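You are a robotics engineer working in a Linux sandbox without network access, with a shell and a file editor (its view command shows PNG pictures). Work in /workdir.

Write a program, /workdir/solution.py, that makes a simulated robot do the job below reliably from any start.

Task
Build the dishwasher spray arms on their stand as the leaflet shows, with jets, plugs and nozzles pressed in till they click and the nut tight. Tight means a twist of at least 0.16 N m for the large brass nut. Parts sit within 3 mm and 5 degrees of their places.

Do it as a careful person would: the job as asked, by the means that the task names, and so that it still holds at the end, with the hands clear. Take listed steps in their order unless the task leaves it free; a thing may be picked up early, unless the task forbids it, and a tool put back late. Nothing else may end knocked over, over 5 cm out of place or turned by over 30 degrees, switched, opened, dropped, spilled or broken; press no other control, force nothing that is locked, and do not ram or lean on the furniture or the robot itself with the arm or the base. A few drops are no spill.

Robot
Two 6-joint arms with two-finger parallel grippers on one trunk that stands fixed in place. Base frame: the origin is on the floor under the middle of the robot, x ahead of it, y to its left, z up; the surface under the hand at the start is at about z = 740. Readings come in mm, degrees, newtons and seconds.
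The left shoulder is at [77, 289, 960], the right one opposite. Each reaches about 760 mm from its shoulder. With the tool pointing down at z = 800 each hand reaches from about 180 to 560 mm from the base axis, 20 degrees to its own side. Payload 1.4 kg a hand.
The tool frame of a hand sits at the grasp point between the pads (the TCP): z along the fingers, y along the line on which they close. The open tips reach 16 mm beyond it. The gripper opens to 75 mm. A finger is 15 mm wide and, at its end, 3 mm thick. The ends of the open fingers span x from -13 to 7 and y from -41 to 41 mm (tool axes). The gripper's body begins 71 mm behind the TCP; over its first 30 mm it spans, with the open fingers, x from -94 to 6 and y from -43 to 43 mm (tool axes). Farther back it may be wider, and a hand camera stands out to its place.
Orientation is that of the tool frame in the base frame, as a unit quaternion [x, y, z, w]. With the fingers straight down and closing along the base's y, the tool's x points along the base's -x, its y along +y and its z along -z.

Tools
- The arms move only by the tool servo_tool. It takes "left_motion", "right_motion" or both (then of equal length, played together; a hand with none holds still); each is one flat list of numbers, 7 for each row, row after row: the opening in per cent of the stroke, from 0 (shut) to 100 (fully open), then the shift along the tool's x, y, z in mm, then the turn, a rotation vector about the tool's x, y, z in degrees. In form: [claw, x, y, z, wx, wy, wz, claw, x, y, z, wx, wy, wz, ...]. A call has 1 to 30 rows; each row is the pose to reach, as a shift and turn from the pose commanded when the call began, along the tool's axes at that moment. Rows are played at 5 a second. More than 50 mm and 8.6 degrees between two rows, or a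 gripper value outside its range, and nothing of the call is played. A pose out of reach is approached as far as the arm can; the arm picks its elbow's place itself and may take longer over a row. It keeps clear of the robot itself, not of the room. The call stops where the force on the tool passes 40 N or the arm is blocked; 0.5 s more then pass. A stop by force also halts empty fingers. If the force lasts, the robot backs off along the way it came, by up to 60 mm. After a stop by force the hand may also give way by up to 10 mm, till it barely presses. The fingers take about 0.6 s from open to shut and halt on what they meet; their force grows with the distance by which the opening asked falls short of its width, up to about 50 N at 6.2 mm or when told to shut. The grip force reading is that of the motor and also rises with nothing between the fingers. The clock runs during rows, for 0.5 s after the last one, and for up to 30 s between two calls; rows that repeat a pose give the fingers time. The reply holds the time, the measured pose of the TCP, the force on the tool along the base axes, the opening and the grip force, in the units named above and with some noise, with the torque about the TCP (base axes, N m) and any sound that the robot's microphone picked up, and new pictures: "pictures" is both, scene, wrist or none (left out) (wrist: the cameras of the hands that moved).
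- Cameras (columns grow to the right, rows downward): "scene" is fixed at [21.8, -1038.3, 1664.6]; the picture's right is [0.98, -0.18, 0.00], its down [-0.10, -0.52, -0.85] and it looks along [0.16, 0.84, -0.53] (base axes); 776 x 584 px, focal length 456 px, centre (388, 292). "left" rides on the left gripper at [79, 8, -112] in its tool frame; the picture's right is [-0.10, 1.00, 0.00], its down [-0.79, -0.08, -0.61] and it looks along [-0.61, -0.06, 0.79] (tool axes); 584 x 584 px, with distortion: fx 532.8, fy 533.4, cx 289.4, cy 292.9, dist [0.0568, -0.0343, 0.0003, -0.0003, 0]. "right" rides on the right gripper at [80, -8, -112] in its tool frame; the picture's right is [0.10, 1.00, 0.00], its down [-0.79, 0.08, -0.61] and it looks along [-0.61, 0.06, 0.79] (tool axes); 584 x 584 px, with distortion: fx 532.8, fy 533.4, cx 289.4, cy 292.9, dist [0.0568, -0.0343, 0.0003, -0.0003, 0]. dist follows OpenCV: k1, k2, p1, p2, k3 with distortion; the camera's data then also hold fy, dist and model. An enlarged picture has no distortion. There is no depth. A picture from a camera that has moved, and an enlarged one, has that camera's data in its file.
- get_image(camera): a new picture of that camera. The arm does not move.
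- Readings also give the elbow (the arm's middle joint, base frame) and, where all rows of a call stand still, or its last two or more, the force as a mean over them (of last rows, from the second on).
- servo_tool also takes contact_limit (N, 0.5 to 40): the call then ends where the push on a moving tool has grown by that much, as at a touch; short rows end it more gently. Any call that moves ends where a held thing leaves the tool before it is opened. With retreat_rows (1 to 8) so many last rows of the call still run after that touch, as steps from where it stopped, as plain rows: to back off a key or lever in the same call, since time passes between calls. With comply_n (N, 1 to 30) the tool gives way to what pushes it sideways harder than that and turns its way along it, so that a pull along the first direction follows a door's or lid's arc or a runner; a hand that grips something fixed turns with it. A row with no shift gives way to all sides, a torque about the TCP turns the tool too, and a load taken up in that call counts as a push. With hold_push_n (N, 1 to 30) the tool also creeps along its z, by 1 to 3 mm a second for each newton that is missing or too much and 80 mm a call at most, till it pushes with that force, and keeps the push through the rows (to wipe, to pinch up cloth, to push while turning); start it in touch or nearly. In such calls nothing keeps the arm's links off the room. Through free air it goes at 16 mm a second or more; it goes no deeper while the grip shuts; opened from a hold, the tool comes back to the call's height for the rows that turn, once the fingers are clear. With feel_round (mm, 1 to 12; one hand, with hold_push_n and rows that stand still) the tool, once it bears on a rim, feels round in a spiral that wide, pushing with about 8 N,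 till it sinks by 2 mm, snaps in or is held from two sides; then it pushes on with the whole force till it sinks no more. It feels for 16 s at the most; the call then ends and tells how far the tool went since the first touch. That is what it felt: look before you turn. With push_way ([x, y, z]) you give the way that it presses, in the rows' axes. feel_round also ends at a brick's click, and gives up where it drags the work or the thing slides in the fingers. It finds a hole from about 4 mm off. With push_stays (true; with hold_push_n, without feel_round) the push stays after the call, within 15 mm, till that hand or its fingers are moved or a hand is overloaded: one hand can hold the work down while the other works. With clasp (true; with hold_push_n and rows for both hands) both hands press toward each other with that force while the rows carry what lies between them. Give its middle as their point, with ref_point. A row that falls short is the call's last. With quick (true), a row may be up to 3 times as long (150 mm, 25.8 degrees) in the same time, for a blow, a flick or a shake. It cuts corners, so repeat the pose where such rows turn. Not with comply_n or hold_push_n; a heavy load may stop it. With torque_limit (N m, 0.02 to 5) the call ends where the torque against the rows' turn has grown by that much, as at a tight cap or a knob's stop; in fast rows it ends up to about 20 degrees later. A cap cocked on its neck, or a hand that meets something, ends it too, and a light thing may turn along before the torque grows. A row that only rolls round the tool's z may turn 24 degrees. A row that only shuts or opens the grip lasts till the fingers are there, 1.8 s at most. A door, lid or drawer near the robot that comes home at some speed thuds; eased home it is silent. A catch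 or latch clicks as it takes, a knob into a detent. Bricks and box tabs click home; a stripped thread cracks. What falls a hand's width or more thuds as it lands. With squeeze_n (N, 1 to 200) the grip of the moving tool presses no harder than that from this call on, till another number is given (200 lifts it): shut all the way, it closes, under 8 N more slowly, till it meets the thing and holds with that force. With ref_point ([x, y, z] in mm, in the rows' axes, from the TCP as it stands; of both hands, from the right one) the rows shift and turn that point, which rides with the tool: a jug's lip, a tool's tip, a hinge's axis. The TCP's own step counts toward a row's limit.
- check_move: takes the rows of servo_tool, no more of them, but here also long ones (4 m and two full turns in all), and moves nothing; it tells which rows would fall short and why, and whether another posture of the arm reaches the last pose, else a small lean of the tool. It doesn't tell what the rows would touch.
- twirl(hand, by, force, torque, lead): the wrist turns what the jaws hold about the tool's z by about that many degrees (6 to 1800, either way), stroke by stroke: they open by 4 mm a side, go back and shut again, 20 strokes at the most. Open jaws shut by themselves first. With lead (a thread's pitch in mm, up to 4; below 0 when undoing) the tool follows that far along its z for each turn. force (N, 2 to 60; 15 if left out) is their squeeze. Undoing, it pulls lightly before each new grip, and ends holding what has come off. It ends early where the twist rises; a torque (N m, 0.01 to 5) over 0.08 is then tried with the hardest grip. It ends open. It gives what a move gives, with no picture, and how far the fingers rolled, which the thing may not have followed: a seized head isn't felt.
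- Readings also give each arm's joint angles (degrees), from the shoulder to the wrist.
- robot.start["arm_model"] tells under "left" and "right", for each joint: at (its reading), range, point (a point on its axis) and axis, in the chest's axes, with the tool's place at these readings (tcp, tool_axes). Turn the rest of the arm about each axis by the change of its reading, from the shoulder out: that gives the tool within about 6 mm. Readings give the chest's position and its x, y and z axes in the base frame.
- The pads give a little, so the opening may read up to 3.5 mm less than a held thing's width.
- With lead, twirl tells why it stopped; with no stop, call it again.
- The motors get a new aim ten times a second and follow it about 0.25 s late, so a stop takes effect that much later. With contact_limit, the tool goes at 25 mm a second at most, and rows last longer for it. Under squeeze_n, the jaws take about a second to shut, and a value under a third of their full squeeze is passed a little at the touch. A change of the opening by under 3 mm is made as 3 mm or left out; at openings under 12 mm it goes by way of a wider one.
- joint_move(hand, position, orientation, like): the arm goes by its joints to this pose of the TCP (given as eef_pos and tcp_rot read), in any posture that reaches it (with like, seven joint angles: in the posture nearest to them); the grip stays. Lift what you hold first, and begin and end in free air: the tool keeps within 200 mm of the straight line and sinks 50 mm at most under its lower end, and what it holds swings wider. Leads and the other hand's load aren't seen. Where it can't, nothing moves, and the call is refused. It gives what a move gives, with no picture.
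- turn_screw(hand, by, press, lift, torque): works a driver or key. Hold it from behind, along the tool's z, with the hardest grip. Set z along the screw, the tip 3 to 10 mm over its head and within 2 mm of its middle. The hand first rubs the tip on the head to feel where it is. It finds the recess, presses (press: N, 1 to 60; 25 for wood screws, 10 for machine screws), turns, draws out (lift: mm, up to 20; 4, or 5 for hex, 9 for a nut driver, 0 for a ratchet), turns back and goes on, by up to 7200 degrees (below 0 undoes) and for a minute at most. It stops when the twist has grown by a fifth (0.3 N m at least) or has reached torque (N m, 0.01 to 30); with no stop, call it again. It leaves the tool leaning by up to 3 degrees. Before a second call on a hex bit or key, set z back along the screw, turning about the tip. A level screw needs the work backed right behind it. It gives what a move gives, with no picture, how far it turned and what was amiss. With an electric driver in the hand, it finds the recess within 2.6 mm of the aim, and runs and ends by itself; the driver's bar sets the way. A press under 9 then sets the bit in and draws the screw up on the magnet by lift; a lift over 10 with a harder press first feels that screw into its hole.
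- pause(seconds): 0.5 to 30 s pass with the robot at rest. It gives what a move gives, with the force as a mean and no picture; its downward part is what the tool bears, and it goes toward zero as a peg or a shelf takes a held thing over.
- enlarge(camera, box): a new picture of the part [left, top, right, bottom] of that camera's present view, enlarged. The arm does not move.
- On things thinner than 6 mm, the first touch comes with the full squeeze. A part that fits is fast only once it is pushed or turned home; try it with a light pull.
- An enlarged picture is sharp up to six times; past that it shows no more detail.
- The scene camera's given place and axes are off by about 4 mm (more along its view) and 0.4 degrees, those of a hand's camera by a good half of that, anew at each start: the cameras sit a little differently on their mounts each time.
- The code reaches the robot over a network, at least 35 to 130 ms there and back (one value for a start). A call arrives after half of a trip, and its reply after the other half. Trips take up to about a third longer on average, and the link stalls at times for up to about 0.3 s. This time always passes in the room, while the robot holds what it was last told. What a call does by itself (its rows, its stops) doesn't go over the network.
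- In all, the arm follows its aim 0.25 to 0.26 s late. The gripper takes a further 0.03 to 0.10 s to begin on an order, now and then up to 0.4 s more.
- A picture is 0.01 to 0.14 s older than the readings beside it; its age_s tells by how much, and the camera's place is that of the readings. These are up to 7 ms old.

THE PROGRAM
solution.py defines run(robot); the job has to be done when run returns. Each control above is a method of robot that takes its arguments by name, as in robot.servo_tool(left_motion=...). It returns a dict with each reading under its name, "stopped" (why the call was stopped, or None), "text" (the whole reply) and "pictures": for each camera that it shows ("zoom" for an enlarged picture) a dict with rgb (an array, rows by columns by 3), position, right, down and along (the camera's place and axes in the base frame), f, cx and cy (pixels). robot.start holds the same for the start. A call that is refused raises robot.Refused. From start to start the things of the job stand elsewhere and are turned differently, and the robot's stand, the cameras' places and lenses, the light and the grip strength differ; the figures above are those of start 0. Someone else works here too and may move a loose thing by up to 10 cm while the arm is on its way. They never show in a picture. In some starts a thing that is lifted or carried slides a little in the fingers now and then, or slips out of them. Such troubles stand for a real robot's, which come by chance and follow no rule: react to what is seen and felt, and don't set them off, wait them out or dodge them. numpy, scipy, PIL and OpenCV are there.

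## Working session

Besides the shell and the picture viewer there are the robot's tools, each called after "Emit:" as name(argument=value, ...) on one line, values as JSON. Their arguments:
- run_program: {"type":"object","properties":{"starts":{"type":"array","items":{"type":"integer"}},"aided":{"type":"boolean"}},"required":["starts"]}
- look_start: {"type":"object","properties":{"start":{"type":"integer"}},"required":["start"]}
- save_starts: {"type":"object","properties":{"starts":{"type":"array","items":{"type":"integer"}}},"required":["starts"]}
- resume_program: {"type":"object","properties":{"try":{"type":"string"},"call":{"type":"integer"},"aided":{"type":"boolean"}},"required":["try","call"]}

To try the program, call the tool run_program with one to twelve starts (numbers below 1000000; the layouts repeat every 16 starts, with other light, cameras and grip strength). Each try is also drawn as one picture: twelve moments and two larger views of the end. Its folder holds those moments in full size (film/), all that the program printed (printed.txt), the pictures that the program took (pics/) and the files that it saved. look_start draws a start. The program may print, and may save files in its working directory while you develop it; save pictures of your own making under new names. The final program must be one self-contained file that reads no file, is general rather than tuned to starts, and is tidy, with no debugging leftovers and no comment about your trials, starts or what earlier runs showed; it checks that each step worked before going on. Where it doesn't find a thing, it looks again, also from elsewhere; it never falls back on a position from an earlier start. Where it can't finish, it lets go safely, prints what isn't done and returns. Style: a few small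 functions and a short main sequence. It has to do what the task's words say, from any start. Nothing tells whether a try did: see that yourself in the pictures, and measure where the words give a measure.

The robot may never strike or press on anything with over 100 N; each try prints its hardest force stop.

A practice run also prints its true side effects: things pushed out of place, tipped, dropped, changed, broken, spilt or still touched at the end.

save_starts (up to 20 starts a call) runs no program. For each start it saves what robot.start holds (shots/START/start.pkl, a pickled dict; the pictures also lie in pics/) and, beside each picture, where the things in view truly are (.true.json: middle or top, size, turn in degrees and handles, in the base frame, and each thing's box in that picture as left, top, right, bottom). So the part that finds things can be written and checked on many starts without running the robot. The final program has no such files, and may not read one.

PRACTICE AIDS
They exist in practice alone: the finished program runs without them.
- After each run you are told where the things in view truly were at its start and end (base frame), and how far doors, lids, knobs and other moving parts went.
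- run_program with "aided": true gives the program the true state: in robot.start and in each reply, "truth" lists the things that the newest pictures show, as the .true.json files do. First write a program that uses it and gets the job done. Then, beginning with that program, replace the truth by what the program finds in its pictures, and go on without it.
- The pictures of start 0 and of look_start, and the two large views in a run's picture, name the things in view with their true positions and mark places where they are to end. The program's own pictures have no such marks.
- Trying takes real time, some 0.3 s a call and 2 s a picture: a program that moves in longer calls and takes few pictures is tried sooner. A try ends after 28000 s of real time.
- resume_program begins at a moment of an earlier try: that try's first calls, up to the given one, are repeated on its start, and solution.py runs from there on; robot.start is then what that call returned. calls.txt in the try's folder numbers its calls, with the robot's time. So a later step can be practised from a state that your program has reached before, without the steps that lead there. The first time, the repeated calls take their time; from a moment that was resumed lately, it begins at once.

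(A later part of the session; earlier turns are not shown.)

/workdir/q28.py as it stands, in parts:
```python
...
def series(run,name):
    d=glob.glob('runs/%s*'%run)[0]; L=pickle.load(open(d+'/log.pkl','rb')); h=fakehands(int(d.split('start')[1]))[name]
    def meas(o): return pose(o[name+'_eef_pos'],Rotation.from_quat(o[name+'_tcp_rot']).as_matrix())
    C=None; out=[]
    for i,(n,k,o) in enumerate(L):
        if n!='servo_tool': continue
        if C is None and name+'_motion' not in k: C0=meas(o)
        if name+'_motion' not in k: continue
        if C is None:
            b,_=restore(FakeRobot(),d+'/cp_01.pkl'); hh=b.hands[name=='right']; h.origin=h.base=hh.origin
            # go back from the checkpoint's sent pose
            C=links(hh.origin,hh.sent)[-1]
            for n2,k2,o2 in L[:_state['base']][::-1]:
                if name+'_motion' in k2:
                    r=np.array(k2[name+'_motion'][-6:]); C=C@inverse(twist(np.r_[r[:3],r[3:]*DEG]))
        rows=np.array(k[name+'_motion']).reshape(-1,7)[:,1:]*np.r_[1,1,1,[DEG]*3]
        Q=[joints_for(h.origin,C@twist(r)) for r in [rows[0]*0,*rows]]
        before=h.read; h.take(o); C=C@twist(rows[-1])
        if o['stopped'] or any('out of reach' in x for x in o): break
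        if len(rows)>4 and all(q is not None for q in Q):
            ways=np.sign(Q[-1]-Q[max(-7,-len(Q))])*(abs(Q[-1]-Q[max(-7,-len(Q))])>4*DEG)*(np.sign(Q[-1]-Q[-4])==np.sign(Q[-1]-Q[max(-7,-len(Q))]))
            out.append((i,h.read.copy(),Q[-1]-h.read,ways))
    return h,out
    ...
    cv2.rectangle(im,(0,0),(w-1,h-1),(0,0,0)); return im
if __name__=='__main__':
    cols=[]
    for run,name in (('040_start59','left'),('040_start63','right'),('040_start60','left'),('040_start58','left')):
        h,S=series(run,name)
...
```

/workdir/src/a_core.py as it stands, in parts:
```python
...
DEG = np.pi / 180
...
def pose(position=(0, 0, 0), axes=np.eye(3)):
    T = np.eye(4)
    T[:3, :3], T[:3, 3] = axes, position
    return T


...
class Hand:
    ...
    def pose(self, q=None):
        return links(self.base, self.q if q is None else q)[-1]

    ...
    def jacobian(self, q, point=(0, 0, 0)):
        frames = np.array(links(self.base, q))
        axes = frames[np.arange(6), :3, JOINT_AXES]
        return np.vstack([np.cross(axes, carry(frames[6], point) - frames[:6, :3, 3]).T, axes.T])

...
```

View /workdir/v/m.png

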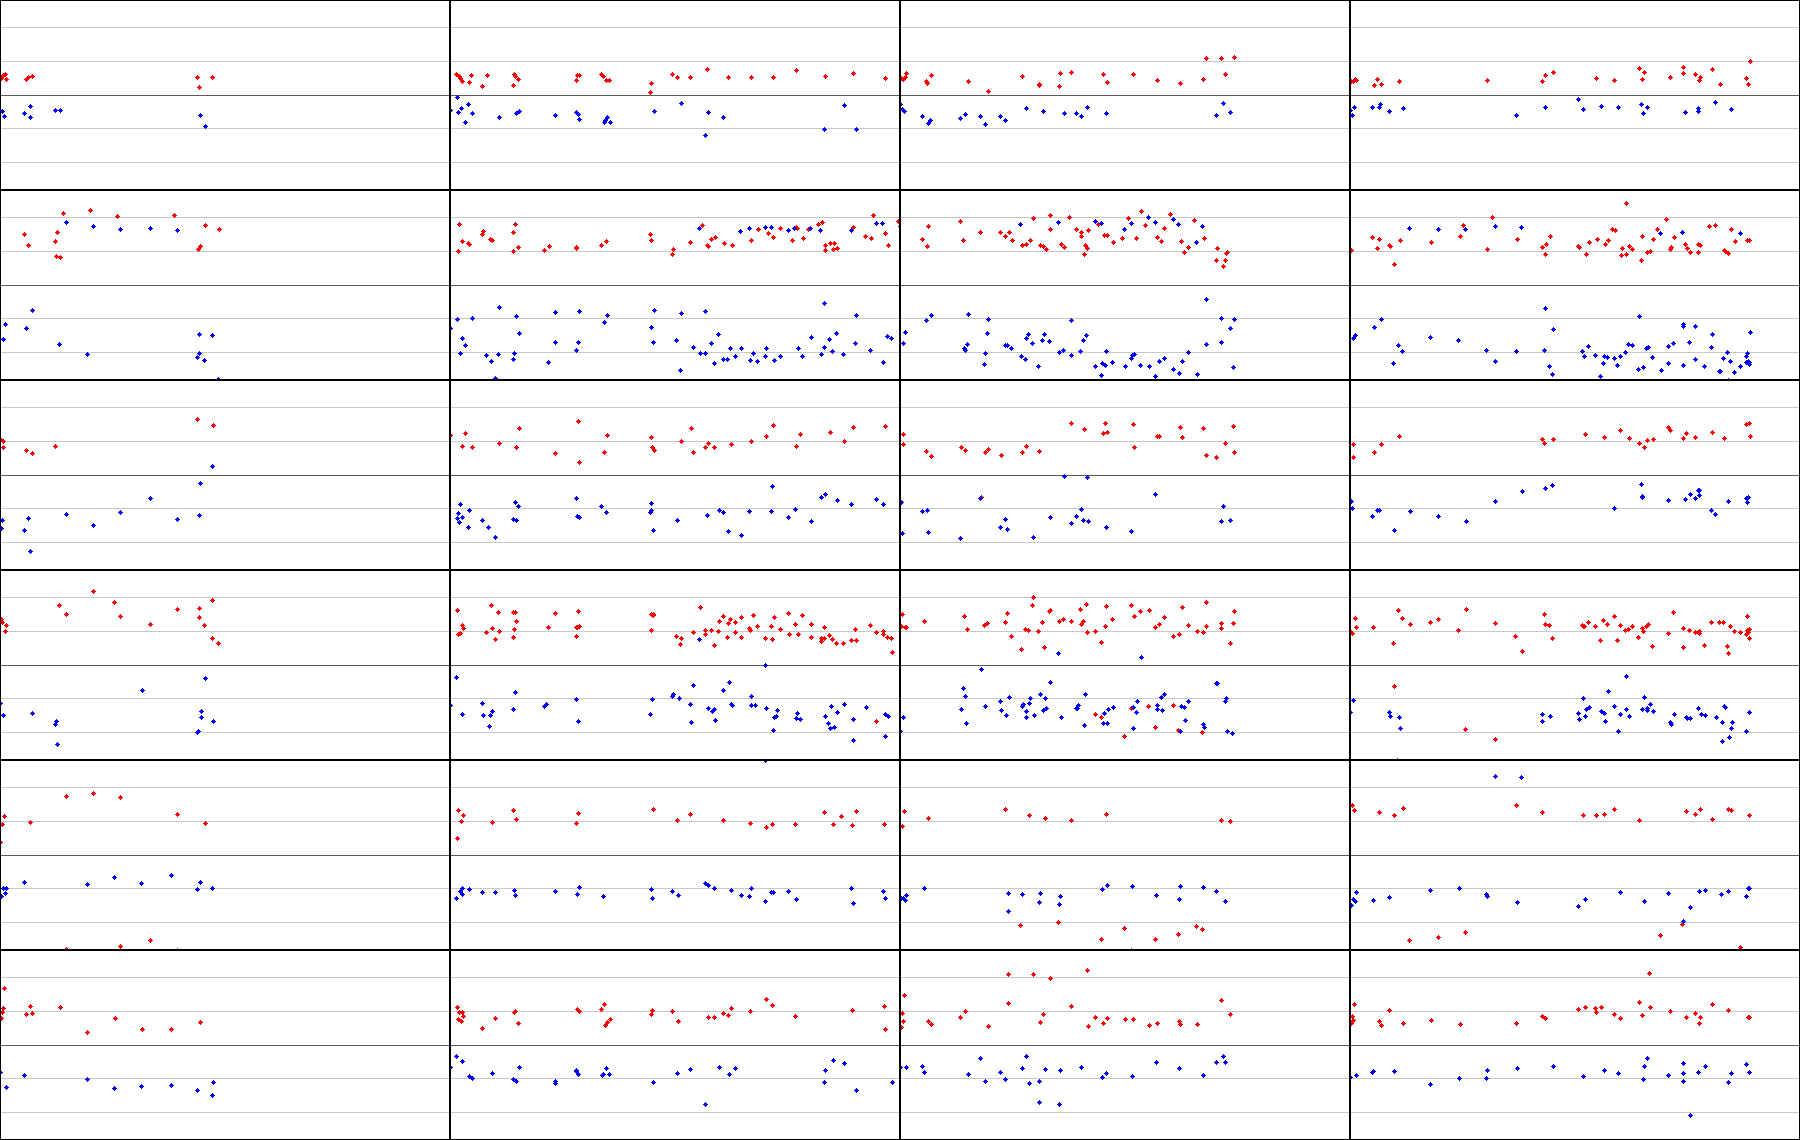

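```bash
cd /workdir; cat > q29.py <<'EOF'
src=open('q28.py').read().replace("if __name__=='__main__'","if 0").replace("reshape(-1,7)[:,1:]*","reshape(-1,7)[:,1:].round(DEC)*")
exec(src)
def analyse(h,S,W=130,verbose=False):
    A=[];b=[]; nw=S[-1][0]//W+1
    for i,q,lag,ways in S:
        Ji=np.linalg.inv(h.jacobian(q)); p=h.pose(q)[:3,3]-(450,0,850)
        G=np.eye(6); G[:3,3:]=np.cross(np.eye(3),p).T; G=Ji@G*np.r_[1,1,1,[DEG]*3]/DEG
        band=h.band(q,ways)/DEG
        for j in range(6):
            if ways[j] and abs(lag[j]/DEG-band[j])<1.3:
                r=np.zeros(12+6*nw); r[j*2+int(ways[j]>0)]=band[j]; r[12+6*(i//W):18+6*(i//W)]=G[j]; A.append(r); b.append(lag[j]/DEG)
    A=np.array(A); b=np.array(b)
    x0=np.linalg.lstsq(A[:,:12],b,rcond=None)[0]; r0=b-A[:,:12]@x0
    reg=np.diag(np.r_[[0]*12,[0.2/8,0.2/8,0.2/8,.2/1,.2/1,.2/1]*nw])
    x=np.linalg.lstsq(np.vstack([A,reg]),np.r_[b,np.zeros(len(reg))],rcond=None)[0]; r=b-A@x
    if verbose: print(x[12:].reshape(-1,6).round(2)); print(x[:12].round(2))
    return r0.std().round(3),r.std().round(3),len(b),len(x)
for run,name in (('040_start63','right'),('040_start60','left'),('040_start58','left'),('040_start67','left')):
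    for DEC in (9,2,1):
        h,S=series(run,name); print(run,DEC,analyse(h,S,verbose=DEC==9))
EOF
timeout 400 python q29.py
```

```text
[[-0.87  0.48  0.8   0.14  0.02  0.05]
 [-0.03 -0.26  1.09  0.12 -0.02  0.  ]
 [-1.29 -0.2   0.46  0.12  0.15 -0.02]
 [-0.16 -1.45 -0.65  0.06  0.27 -0.14]
 [ 0.67  0.28  2.17  0.16 -0.29  0.04]
 [-0.06  0.14  0.81  0.1  -0.06  0.03]
 [-0.76  0.35 -0.27  0.18 -0.07 -0.06]
 [-0.04 -0.23 -0.2   0.12 -0.17 -0.01]
 [-2.31  0.48 -3.69  0.1   0.18 -0.24]]
[1.38 1.54 1.09 0.9  1.35 1.01 0.98 0.99 1.2  0.92 1.11 1.22]
040_start63 9 (np.float64(0.273), np.float64(0.241), 513, 66)
040_start63 2 (np.float64(0.264), np.float64(0.24), 512, 66)
040_start63 1 (np.float64(0.364), np.float64(0.251), 494, 66)
[[ 1.11 -0.64  1.82 -0.16 -0.26 -0.02]
 [-0.7  -1.18  0.82 -0.06 -0.01 -0.17]
 [-0.18 -0.08  0.82 -0.1  -0.05  0.08]
 [-0.62  0.36  0.69 -0.09  0.01 -0.04]
 [-0.37  0.95  0.77  0.04 -0.01  0.13]
 [-0.37  0.58  1.83 -0.18 -0.15 -0.01]
 [-1.49  1.66  1.16 -0.09  0.07  0.07]]
[1.67 1.31 1.07 0.93 1.38 0.9  1.05 1.06 1.1  1.16 1.09 1.1 ]
040_start60 9 (np.float64(0.315), np.float64(0.285), 412, 54)
040_start60 2 (np.float64(0.312), np.float64(0.285), 411, 54)
040_start60 1 (np.float64(0.457), np.float64(0.293), 356, 54)
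[[ 0.92 -0.93  1.73 -0.16 -0.23 -0.01]
 [-0.06 -0.33 -0.55  0.08 -0.19  0.04]
 [ 0.03 -0.58  0.06  0.02 -0.08  0.05]
 [-2.29 -0.47 -0.21 -0.06  0.05 -0.15]
 [-0.15  0.61  0.24  0.04 -0.14 -0.03]
 [ 0.09  0.67  0.5  -0.03 -0.18  0.02]
 [ 0.07  0.21  0.48 -0.03 -0.25  0.03]
 [-0.04  1.23 -0.16  0.06 -0.17  0.12]]
[1.2  1.28 1.17 0.83 1.13 0.94 1.05 1.03 1.27 1.26 1.13 1.13]
040_start58 9 (np.float64(0.252), np.float64(0.217), 445, 60)
040_start58 2 (np.float64(0.25), np.float64(0.225), 446, 60)
040_start58 1 (np.float64(0.491), np.float64(0.25), 354, 60)
[[ 0.98  0.01  1.59 -0.05 -0.24 -0.01]
 [-0.65  0.38  0.95  0.02  0.07 -0.07]
 [-0.67 -0.13  0.55  0.17 -0.14 -0.15]
 [ 0.68 -0.21  1.65 -0.02 -0.19  0.02]
 [ 0.32 -0.55  1.05  0.04  0.01  0.02]
 [ 0.89  0.29  1.44  0.12 -0.16  0.08]]
[1.22 1.02 1.13 0.98 1.27 1.   1.33 1.19 1.14 1.21 1.31 1.04]
040_start67 9 (np.float64(0.263), np.float64(0.242), 494, 48)
040_start67 2 (np.float64(0.261), np.float64(0.246), 495, 48)
040_start67 1 (np.float64(0.463), np.float64(0.241), 334, 48)
```

```bash
cd /workdir; wc -l src/*.py; cat src/a_core.py
```

```text
   369 src/a_core.py
   161 src/b_view.py
   288 src/c_fit.py
   127 src/d_world.py
    98 src/e_find.py
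   207 src/f_bench.py
   160 src/g_plan.py
   130 src/h_handle.py
   407 src/i_build.py
    48 src/w_main.py
     1 src/x0.py
     8 src/x1.py
    23 src/x2.py
    36 src/x3.py
    79 src/z_dev.py
  2142 total
"""Builds the dishwasher spray arms on their stand, in the order of the leaflet.

Lengths are in mm, angles in radians, and poses are 4 x 4 matrices in the base frame.
"""
import collections
import contextlib
import itertools

import cv2
import numpy as np
from scipy.spatial.transform import Rotation

cv2.setNumThreads(1)

DEG = np.pi / 180
UP = np.array([0.0, 0.0, 1.0])
TABLE = 740.0


class Trouble(Exception):
    """A step did not work out."""


class Stopped(Trouble):
    """The robot ended a move early."""


# ---------------------------------------------------------------- geometry

def norm(v):
    return np.linalg.norm(v, axis=-1)


def unit(v):
    v = np.asarray(v, float)
    return v / np.maximum(norm(v), 1e-9)[..., None]


def flat(v):
    return np.array([v[0], v[1], 0.0])


def heading(angle):
    return np.array([np.cos(angle), np.sin(angle), 0.0])


def bearing(v):
    return np.arctan2(v[1], v[0])


def between(a, b):
    return np.arccos(np.clip(unit(a) @ unit(b), -1, 1))


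def half_turn(angle):
    """The smallest turn that does the same to a bar."""
    return (angle + np.pi / 2) % np.pi - np.pi / 2


def pose(position=(0, 0, 0), axes=np.eye(3)):
    T = np.eye(4)
    T[:3, :3], T[:3, 3] = axes, position
    return T


def up(T, height):
    return pose(UP * height) @ T


def turn(axis, angle):
    T, i, j = np.eye(4), (axis + 1) % 3, (axis + 2) % 3
    T[i, i] = T[j, j] = np.cos(angle)
    T[j, i], T[i, j] = np.sin(angle), -np.sin(angle)
    return T


def twist(v):
    return pose(v[:3], cv2.Rodrigues(np.array(v[3:6], float))[0])


def rotvec(T):
    return Rotation.from_matrix(T[:3, :3]).as_rotvec()


def inverse(T):
    return pose(-T[:3, :3].T @ T[:3, 3], T[:3, :3].T)


def carry(T, points):
    return np.asarray(points, float) @ T[:3, :3].T + T[:3, 3]


def frame(position, z, x=(1, 0.01, 0.02)):
    """The pose with this z axis, and with its x axis as near to x as can be."""
    z = unit(z)
    y = unit(np.cross(z, x))
    return pose(position, np.column_stack([np.cross(y, z), y, z]))


def leaning(azimuth, lean, side=0.0):
    """Tool axes for fingers that point down and lean out toward the azimuth, camera behind."""
    return turn(2, azimuth) @ turn(0, side) @ turn(1, np.pi - lean)


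def placed(axes, point, target):
    """The tool pose with these axes that brings a point of the tool to the target."""
    return pose(target - axes[:3, :3] @ point, axes[:3, :3])


def cheapest(way):
    return way[0]


def solve_squares(errors, x, outlier, rounds=5):
    """Least squares that give little weight to errors beyond `outlier`."""
    for _ in range(rounds):
        now = errors(x)
        weights = (1 + (now / outlier) ** 2) ** -0.5
        J = np.array([errors(x + nudge) - now for nudge in np.eye(len(x)) * 1e-4]).T / 1e-4
        x = x - np.linalg.lstsq(J * weights[:, None], now * weights, rcond=None)[0]
    errors(x)
    return x


# ---------------------------------------------------------------- the arms

JOINT_AXES = (2, 1, 1, 1, 2, 0)
LINKS = (pose((20, 0, 0)), pose((0, 0, 264)), pose((245, 0, 60)), pose((74, 0, 0)), pose(),
         pose((166.3, 0, -44)) @ turn(1, np.pi / 2))
LIMITS = np.array([[-110, -60, -50, -82, -80, -113], [110, 100, 76, 82, 80, 113]]) * DEG
STIFFNESS = np.array([80, 80, 80, 10, 10, 10]) * 1000.0     # N mm per radian
SAG = np.array([0, 0.1, 0, 0.39, 0.42, 0.09]) * DEG / 100   # unread bending for each mm of the hand's lever
PLAY = np.array([0.195, 0.085, 0.035, 0.14, 0.19, 0.09]) * DEG
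TIP = np.array([7.0, 0.0, 13.7])                            # corner of the shut fingertips
STROKE = 75.0


def links(base, q):
    """The frames of the six joints and of the tool."""
    frames = [pose(base)]
    for axis, angle, link in zip(JOINT_AXES, q, LINKS):
        frames.append(frames[-1] @ turn(axis, angle) @ link)
    return frames


def joints_for(base, T):
    """The joint angles that give this tool pose; None where it is too far away."""
    wrist = carry(T, (-44, 0, -166.3)) - base
    yaw = bearing(wrist)
    R = turn(2, -yaw) @ T
    side, pitch = np.arcsin(np.clip(R[1, 2], -1, 1)), np.arctan2(-R[2, 2], R[0, 2])
    rest = (turn(1, pitch) @ turn(2, side)).T @ R
    r, z = norm(wrist[:2]) - 20 - 74 * np.cos(pitch), wrist[2] + 74 * np.sin(pitch)
    upper, fore = 264, np.hypot(245, 60)
    cosine = (r * r + z * z - upper ** 2 - fore ** 2) / (2 * upper * fore)
    if abs(cosine) > 1:
        return None
    bend = np.arccos(cosine)
    shoulder = np.arctan2(r, z) - np.arctan2(fore * np.sin(bend), upper + fore * cosine)
    elbow = bend - np.arctan2(245, 60)
    return np.array([yaw, shoulder, elbow, pitch - shoulder - elbow, side, np.arctan2(rest[2, 1], rest[1, 1])])


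def camera_pose(picture):
    return frame(picture["position"], picture["along"], picture["right"])


class Hand:
    """One arm, steered joint by joint, so that the joints' friction can be made up for."""

    def __init__(self, robot, name):
        self.robot, self.name, self.side = robot, name, 1 if name == "left" else -1
        model = robot.start["arm_model"][name]
        chest = np.array(robot.start["chest position"]) * UP
        self.origin = self.base = flat(model["point"][0]) + chest.round(-1)
        axes = np.array(model["tool_axes"])
        tool = frame(np.array(model["tcp"]) + self.base * UP, axes[2], axes[0])
        self.given_mount = inverse(tool) @ camera_pose(robot.start["pictures"][name])
        self.mount, self.lens = self.given_mount, robot.start["pictures"][name]
        self.offsets = np.zeros(6)          # true joint angles less their readings
        self.slack = np.zeros(6)            # where each joint lies in its play, from -1 to 1
        self.friction = np.ones((2, 6))     # learnt factors on the dead bands, backward and forward
        self.gap, self.squeeze, self.sounds = STROKE, 200, ""
        self.load = self.taken = None       # the held thing, and the pose in which it was taken
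        self.read = None
        self.take(robot.start)
        self.aim = self.sent = self.read

    def take(self, reply):
        a = np.array(reply[self.name + "_joint angles"]) * DEG
        q = np.array([-self.side * a[0], a[1], a[3] - np.pi / 2, a[4],
                      self.side * (a[5] - np.pi / 2), -self.side * a[6]])
        miss = reply[self.name + "_eef_pos"] - links(self.origin, q)[-1][:3, 3]
        J = self.jacobian(q)[:3]
        read = q + J.T @ np.linalg.solve(J @ J.T + 5000 * np.eye(3), miss)
        if self.read is not None:
            self.slack = np.clip(self.slack - (read - self.read) / PLAY, -1, 1)
        self.read, self.opening, self.reply = read, reply[self.name + "_opening"], reply

    def bend(self, read, slack):
        """What the hand's weight and the gears' play add to the joints' readings."""
        levers = -self.jacobian(read, (-35, 0, -105))[2]
        loaded = np.tanh(levers / 23) * (0, 0, 0, 0.8, 0.8, 0.8)
        return SAG * levers + PLAY * (loaded + (1 - abs(loaded)) * slack)

    @property
    def q(self):
        return self.read + self.offsets + self.bend(self.read, self.slack)

    def pose(self, q=None):
        return links(self.base, self.q if q is None else q)[-1]

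    def where(self, point):
        return carry(self.pose(), point)

    def jacobian(self, q, point=(0, 0, 0)):
        frames = np.array(links(self.base, q))
        axes = frames[np.arange(6), :3, JOINT_AXES]
        return np.vstack([np.cross(axes, carry(frames[6], point) - frames[:6, :3, 3]).T, axes.T])

    def solve(self, T, margin=0.0):
        q = joints_for(self.base, T)
        return q if q is not None and self.leeway(q).min() >= margin else None

    def leeway(self, q):
        return np.minimum(q - self.offsets - LIMITS[0], LIMITS[1] - q + self.offsets)

    def strain(self, q):
        """Grows as the joints near their limits and as the arm stretches out."""
        return np.sum(np.exp(-self.leeway(q) / (7 * DEG))) + np.exp((q[2] + 55 * DEG) / (-7 * DEG))

    def band(self, q, ways):
        """How far the aim has to lead each joint before it moves the given way."""
        reach = norm((links(self.base, q)[3][:3, 3] - self.base)[:2])
        width = np.array([0.33, 0.25 + 0.0036 * reach, 0.95, 1.2, 1.0, 0.75]) * DEG
        return ways * width * np.where(ways > 0, self.friction[1], self.friction[0])

    def play(self, aims, **limits):
        """Sends the motors along these aims (as joint readings), raised so that they bear the load."""
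        aims, weight = list(aims), self.load.shape.weight if self.load else 0
        while aims:
            origin, rows = inverse(self.pose(self.sent)), [np.zeros(6)]
            while aims and len(rows) <= 30 and norm(rows[-1][3:]) < 160:
                for share in 0.8 ** np.arange(30):
                    aim = self.aim + (aims[0] - self.aim) * share
                    self.sent = aim + self.jacobian(aim)[2] * weight / STIFFNESS
                    step = origin @ self.pose(self.sent)
                    row = np.r_[step[:3, 3], rotvec(step) / DEG]
                    if norm((row - rows[-1])[:3]) < 46 and norm((row - rows[-1])[3:]) < 8.2:
                        break
                rows.append(row)
                self.aim = aims.pop(0) if share == 1 else aim
            motion = [float(x) for row in rows[1:] for x in (self.gap / STROKE * 100, *row)]
            self.take(self.robot.servo_tool(**{self.name + "_motion": motion}, squeeze_n=self.squeeze, **limits))
            self.sounds += str(self.reply.get("heard", ""))
            if self.reply["stopped"]:
                self.aim = self.sent = self.read
                raise Stopped(f"the {self.name} arm was {self.reply['stopped']}")

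    def follow(self, path, **limits):
        """Moves along a list of true joint angles, with the aim led by the friction."""
        if any(q is None for q in path):
            raise Trouble(f"the {self.name} arm cannot reach that far")
        before, slack, ways, aims = self.q, self.slack, np.zeros(6), []
        for start, end in zip([before] + list(path), path):
            ways = np.where(abs(end - start) > 0.06 * DEG, np.sign(end - start), ways)
            slack = np.clip(slack - (end - start) / (0.2 * DEG), -1, 1)
            aims.append(end - self.offsets - self.bend(end - self.offsets, slack) + 0.9 * self.band(end, ways))
        self.play(aims + aims[-1:], **limits)
        self.slack = np.where(np.ptp([before, *path], axis=0) > 1.5 * DEG, slack, self.slack)
        if len(path) > 2:
            lag = (self.aim - self.read) / (self.band(self.q, ways) + 1e-9)
            for j in np.nonzero((ways * (path[-1] - path[max(-5, -len(path))]) > 1.5 * DEG) & (abs(lag - 1) < 0.6))[0]:
                self.friction[int(ways[j] > 0), j] *= 1 + 0.15 * (lag[j] - 1)

    def sweep(self, goal, start=None, pace=40):
        """A path that is straight in the joints and eases out at its end."""
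        start = self.q if start is None else start
        speeds = self.jacobian((start + goal) / 2) @ (goal - start)
        count = int(max(norm(speeds[:3]) / pace, norm(speeds[3:]) / (7 * DEG))) + 1
        shares = [*np.arange(1, count) / count, 1 - 0.4 / count, 1 - 0.1 / count, 1]
        return [start + (goal - start) * share for share in shares]

    def glide(self, T, pace=12):
        """Moves the tool straight to this pose."""
        begin = self.pose()
        step, spin = T[:3, 3] - begin[:3, 3], rotvec(inverse(begin) @ T)
        count = int(max(norm(step) / pace, norm(spin) / (5 * DEG))) + 2
        self.follow([self.solve(pose(step * share) @ begin @ twist([0, 0, 0, *spin * share]), -3 * DEG)
                     for share in np.arange(1, count + 1) / count])

    def slide(self, shift):
        self.glide(pose(shift) @ self.pose())

    def withdraw(self):
        """Draws the fingers up and back, as far as the arm's reach allows."""
        back = -self.pose()[:3, 2]
        for distance, way in itertools.product((45, 25), unit([UP + back, UP, back, UP - heading(self.q[0])])):
            if self.solve(pose(way * distance) @ self.pose(), -2 * DEG) is not None:
                return self.slide(way * distance)

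    def grip(self, gap, squeeze=None, rows=5):
        self.gap, self.squeeze = min(gap, STROKE), squeeze or self.squeeze
        self.play([self.read.copy()] * rows)

    def arc(self, point):
        """The way in which a point of the tool sinks when only the shoulder turns."""
        return unit(self.jacobian(self.q, point)[:3, 1])

    def settle(self, T, point, within=0.5, free=None, slack=2.0, angle=1.5 * DEG, tries=10):
        """Creeps till a point of the tool is where T puts it, moving as few joints as will do.

        Along the direction `free` the point may be off by `slack`. Gives the distance that is left.
        """
        weights = np.diag([1.0] * 3 + [0.6 * within / angle] * 3)
        if free is not None:
            weights[:3, :3] -= (1 - 0.7 * within / slack) * np.outer(free, free)
        choices = np.array(list(itertools.product((0, 1), repeat=6))[1:])
        pushing = np.zeros(6)
        for attempt in range(tries + 1):
            now = self.pose()
            miss = weights @ np.r_[carry(T, point) - carry(now, point), rotvec(T @ inverse(now))]
            if max(norm(miss[:3]), 0.6 * norm(miss[3:])) < within or attempt == tries:
                return norm(miss[:3])
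            J = weights @ self.jacobian(self.q, point)
            masked = J * choices[:, None, :]
            steps = np.linalg.pinv(masked) @ miss * choices
            scatter = (norm(J.T) * np.where(pushing, 0.07, 0.12) * DEG) ** 2
            step = steps[np.argmin(norm(miss - steps @ J.T) ** 2 + choices @ scatter)]
            ways, before = np.sign(step), self.read
            step += self.bend(before, self.slack) - self.bend(before, np.where(ways, -ways, self.slack))
            fresh = before + 0.8 * (step + self.band(self.q, ways))
            onward = self.aim + ways * np.maximum(0.8 * abs(step), 0.09 * DEG)
            lead = np.where(ways == pushing, onward, fresh) - before
            resting = np.clip(self.aim - before, *(self.band(self.q, np.full(6, s * 0.4)) for s in (-1, 1)))
            bound = abs(step) + 1.7 * abs(self.band(self.q, ways))
            self.play([before + np.where(ways == 0, resting, np.clip(lead, -bound, bound))])
            pushing = ways

    def sink(self, point, depth):
        """Lowers a point of the tool by the shoulder alone, with a force of a few newtons at most."""
        start, lever = self.read, -self.jacobian(self.q, point)[2, 1]
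        shoulder = np.eye(6)[1]
        lead = self.band(self.q, shoulder)
        self.play([start + lead * 0.8] + [start + lead + shoulder * depth / lever * s for s in (0.4, 0.7, 1, 1)])

    def push(self, point, force, travel=1.0, rows=4):
        """Presses with this force at a point of the tool, which may move on by `travel`."""
        J = self.jacobian(self.q, point)
        step = np.linalg.solve(J, np.r_[unit(force), 0, 0, 0])
        lead = self.band(self.q, np.clip(step / (0.03 * DEG), -1, 1)) * 0.7 + step * travel
        goal = self.read + lead + J[:3].T @ force / STIFFNESS
        self.play([self.aim + (goal - self.aim) * min(1, (i + 1) / rows) for i in range(rows + 1)])

    def picture(self, box=None):
        if box is None:
            return View(self, self.robot.get_image(camera=self.name)["pictures"][self.name])
        return View(self, self.robot.enlarge(camera=self.name, box=[int(x) for x in box])["pictures"]["zoom"])

    def close_up(self, points):
        """An enlarged picture that shows these points."""
        local = carry(inverse(self.pose() @ self.mount), points)
        pixels = local[:, :2] / np.maximum(local[:, 2:], 1) * self.lens["f"] + (self.lens["cx"], self.lens["cy"])
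        size = self.lens["rgb"].shape[0]
        half = np.clip(np.ptp(pixels, axis=0).max() / 2, size / 11, size / 2 - 1)
        middle = np.clip((pixels.min(0) + pixels.max(0)) / 2, half, size - half)
        return self.picture([*(middle - half), *(middle + half)])
```

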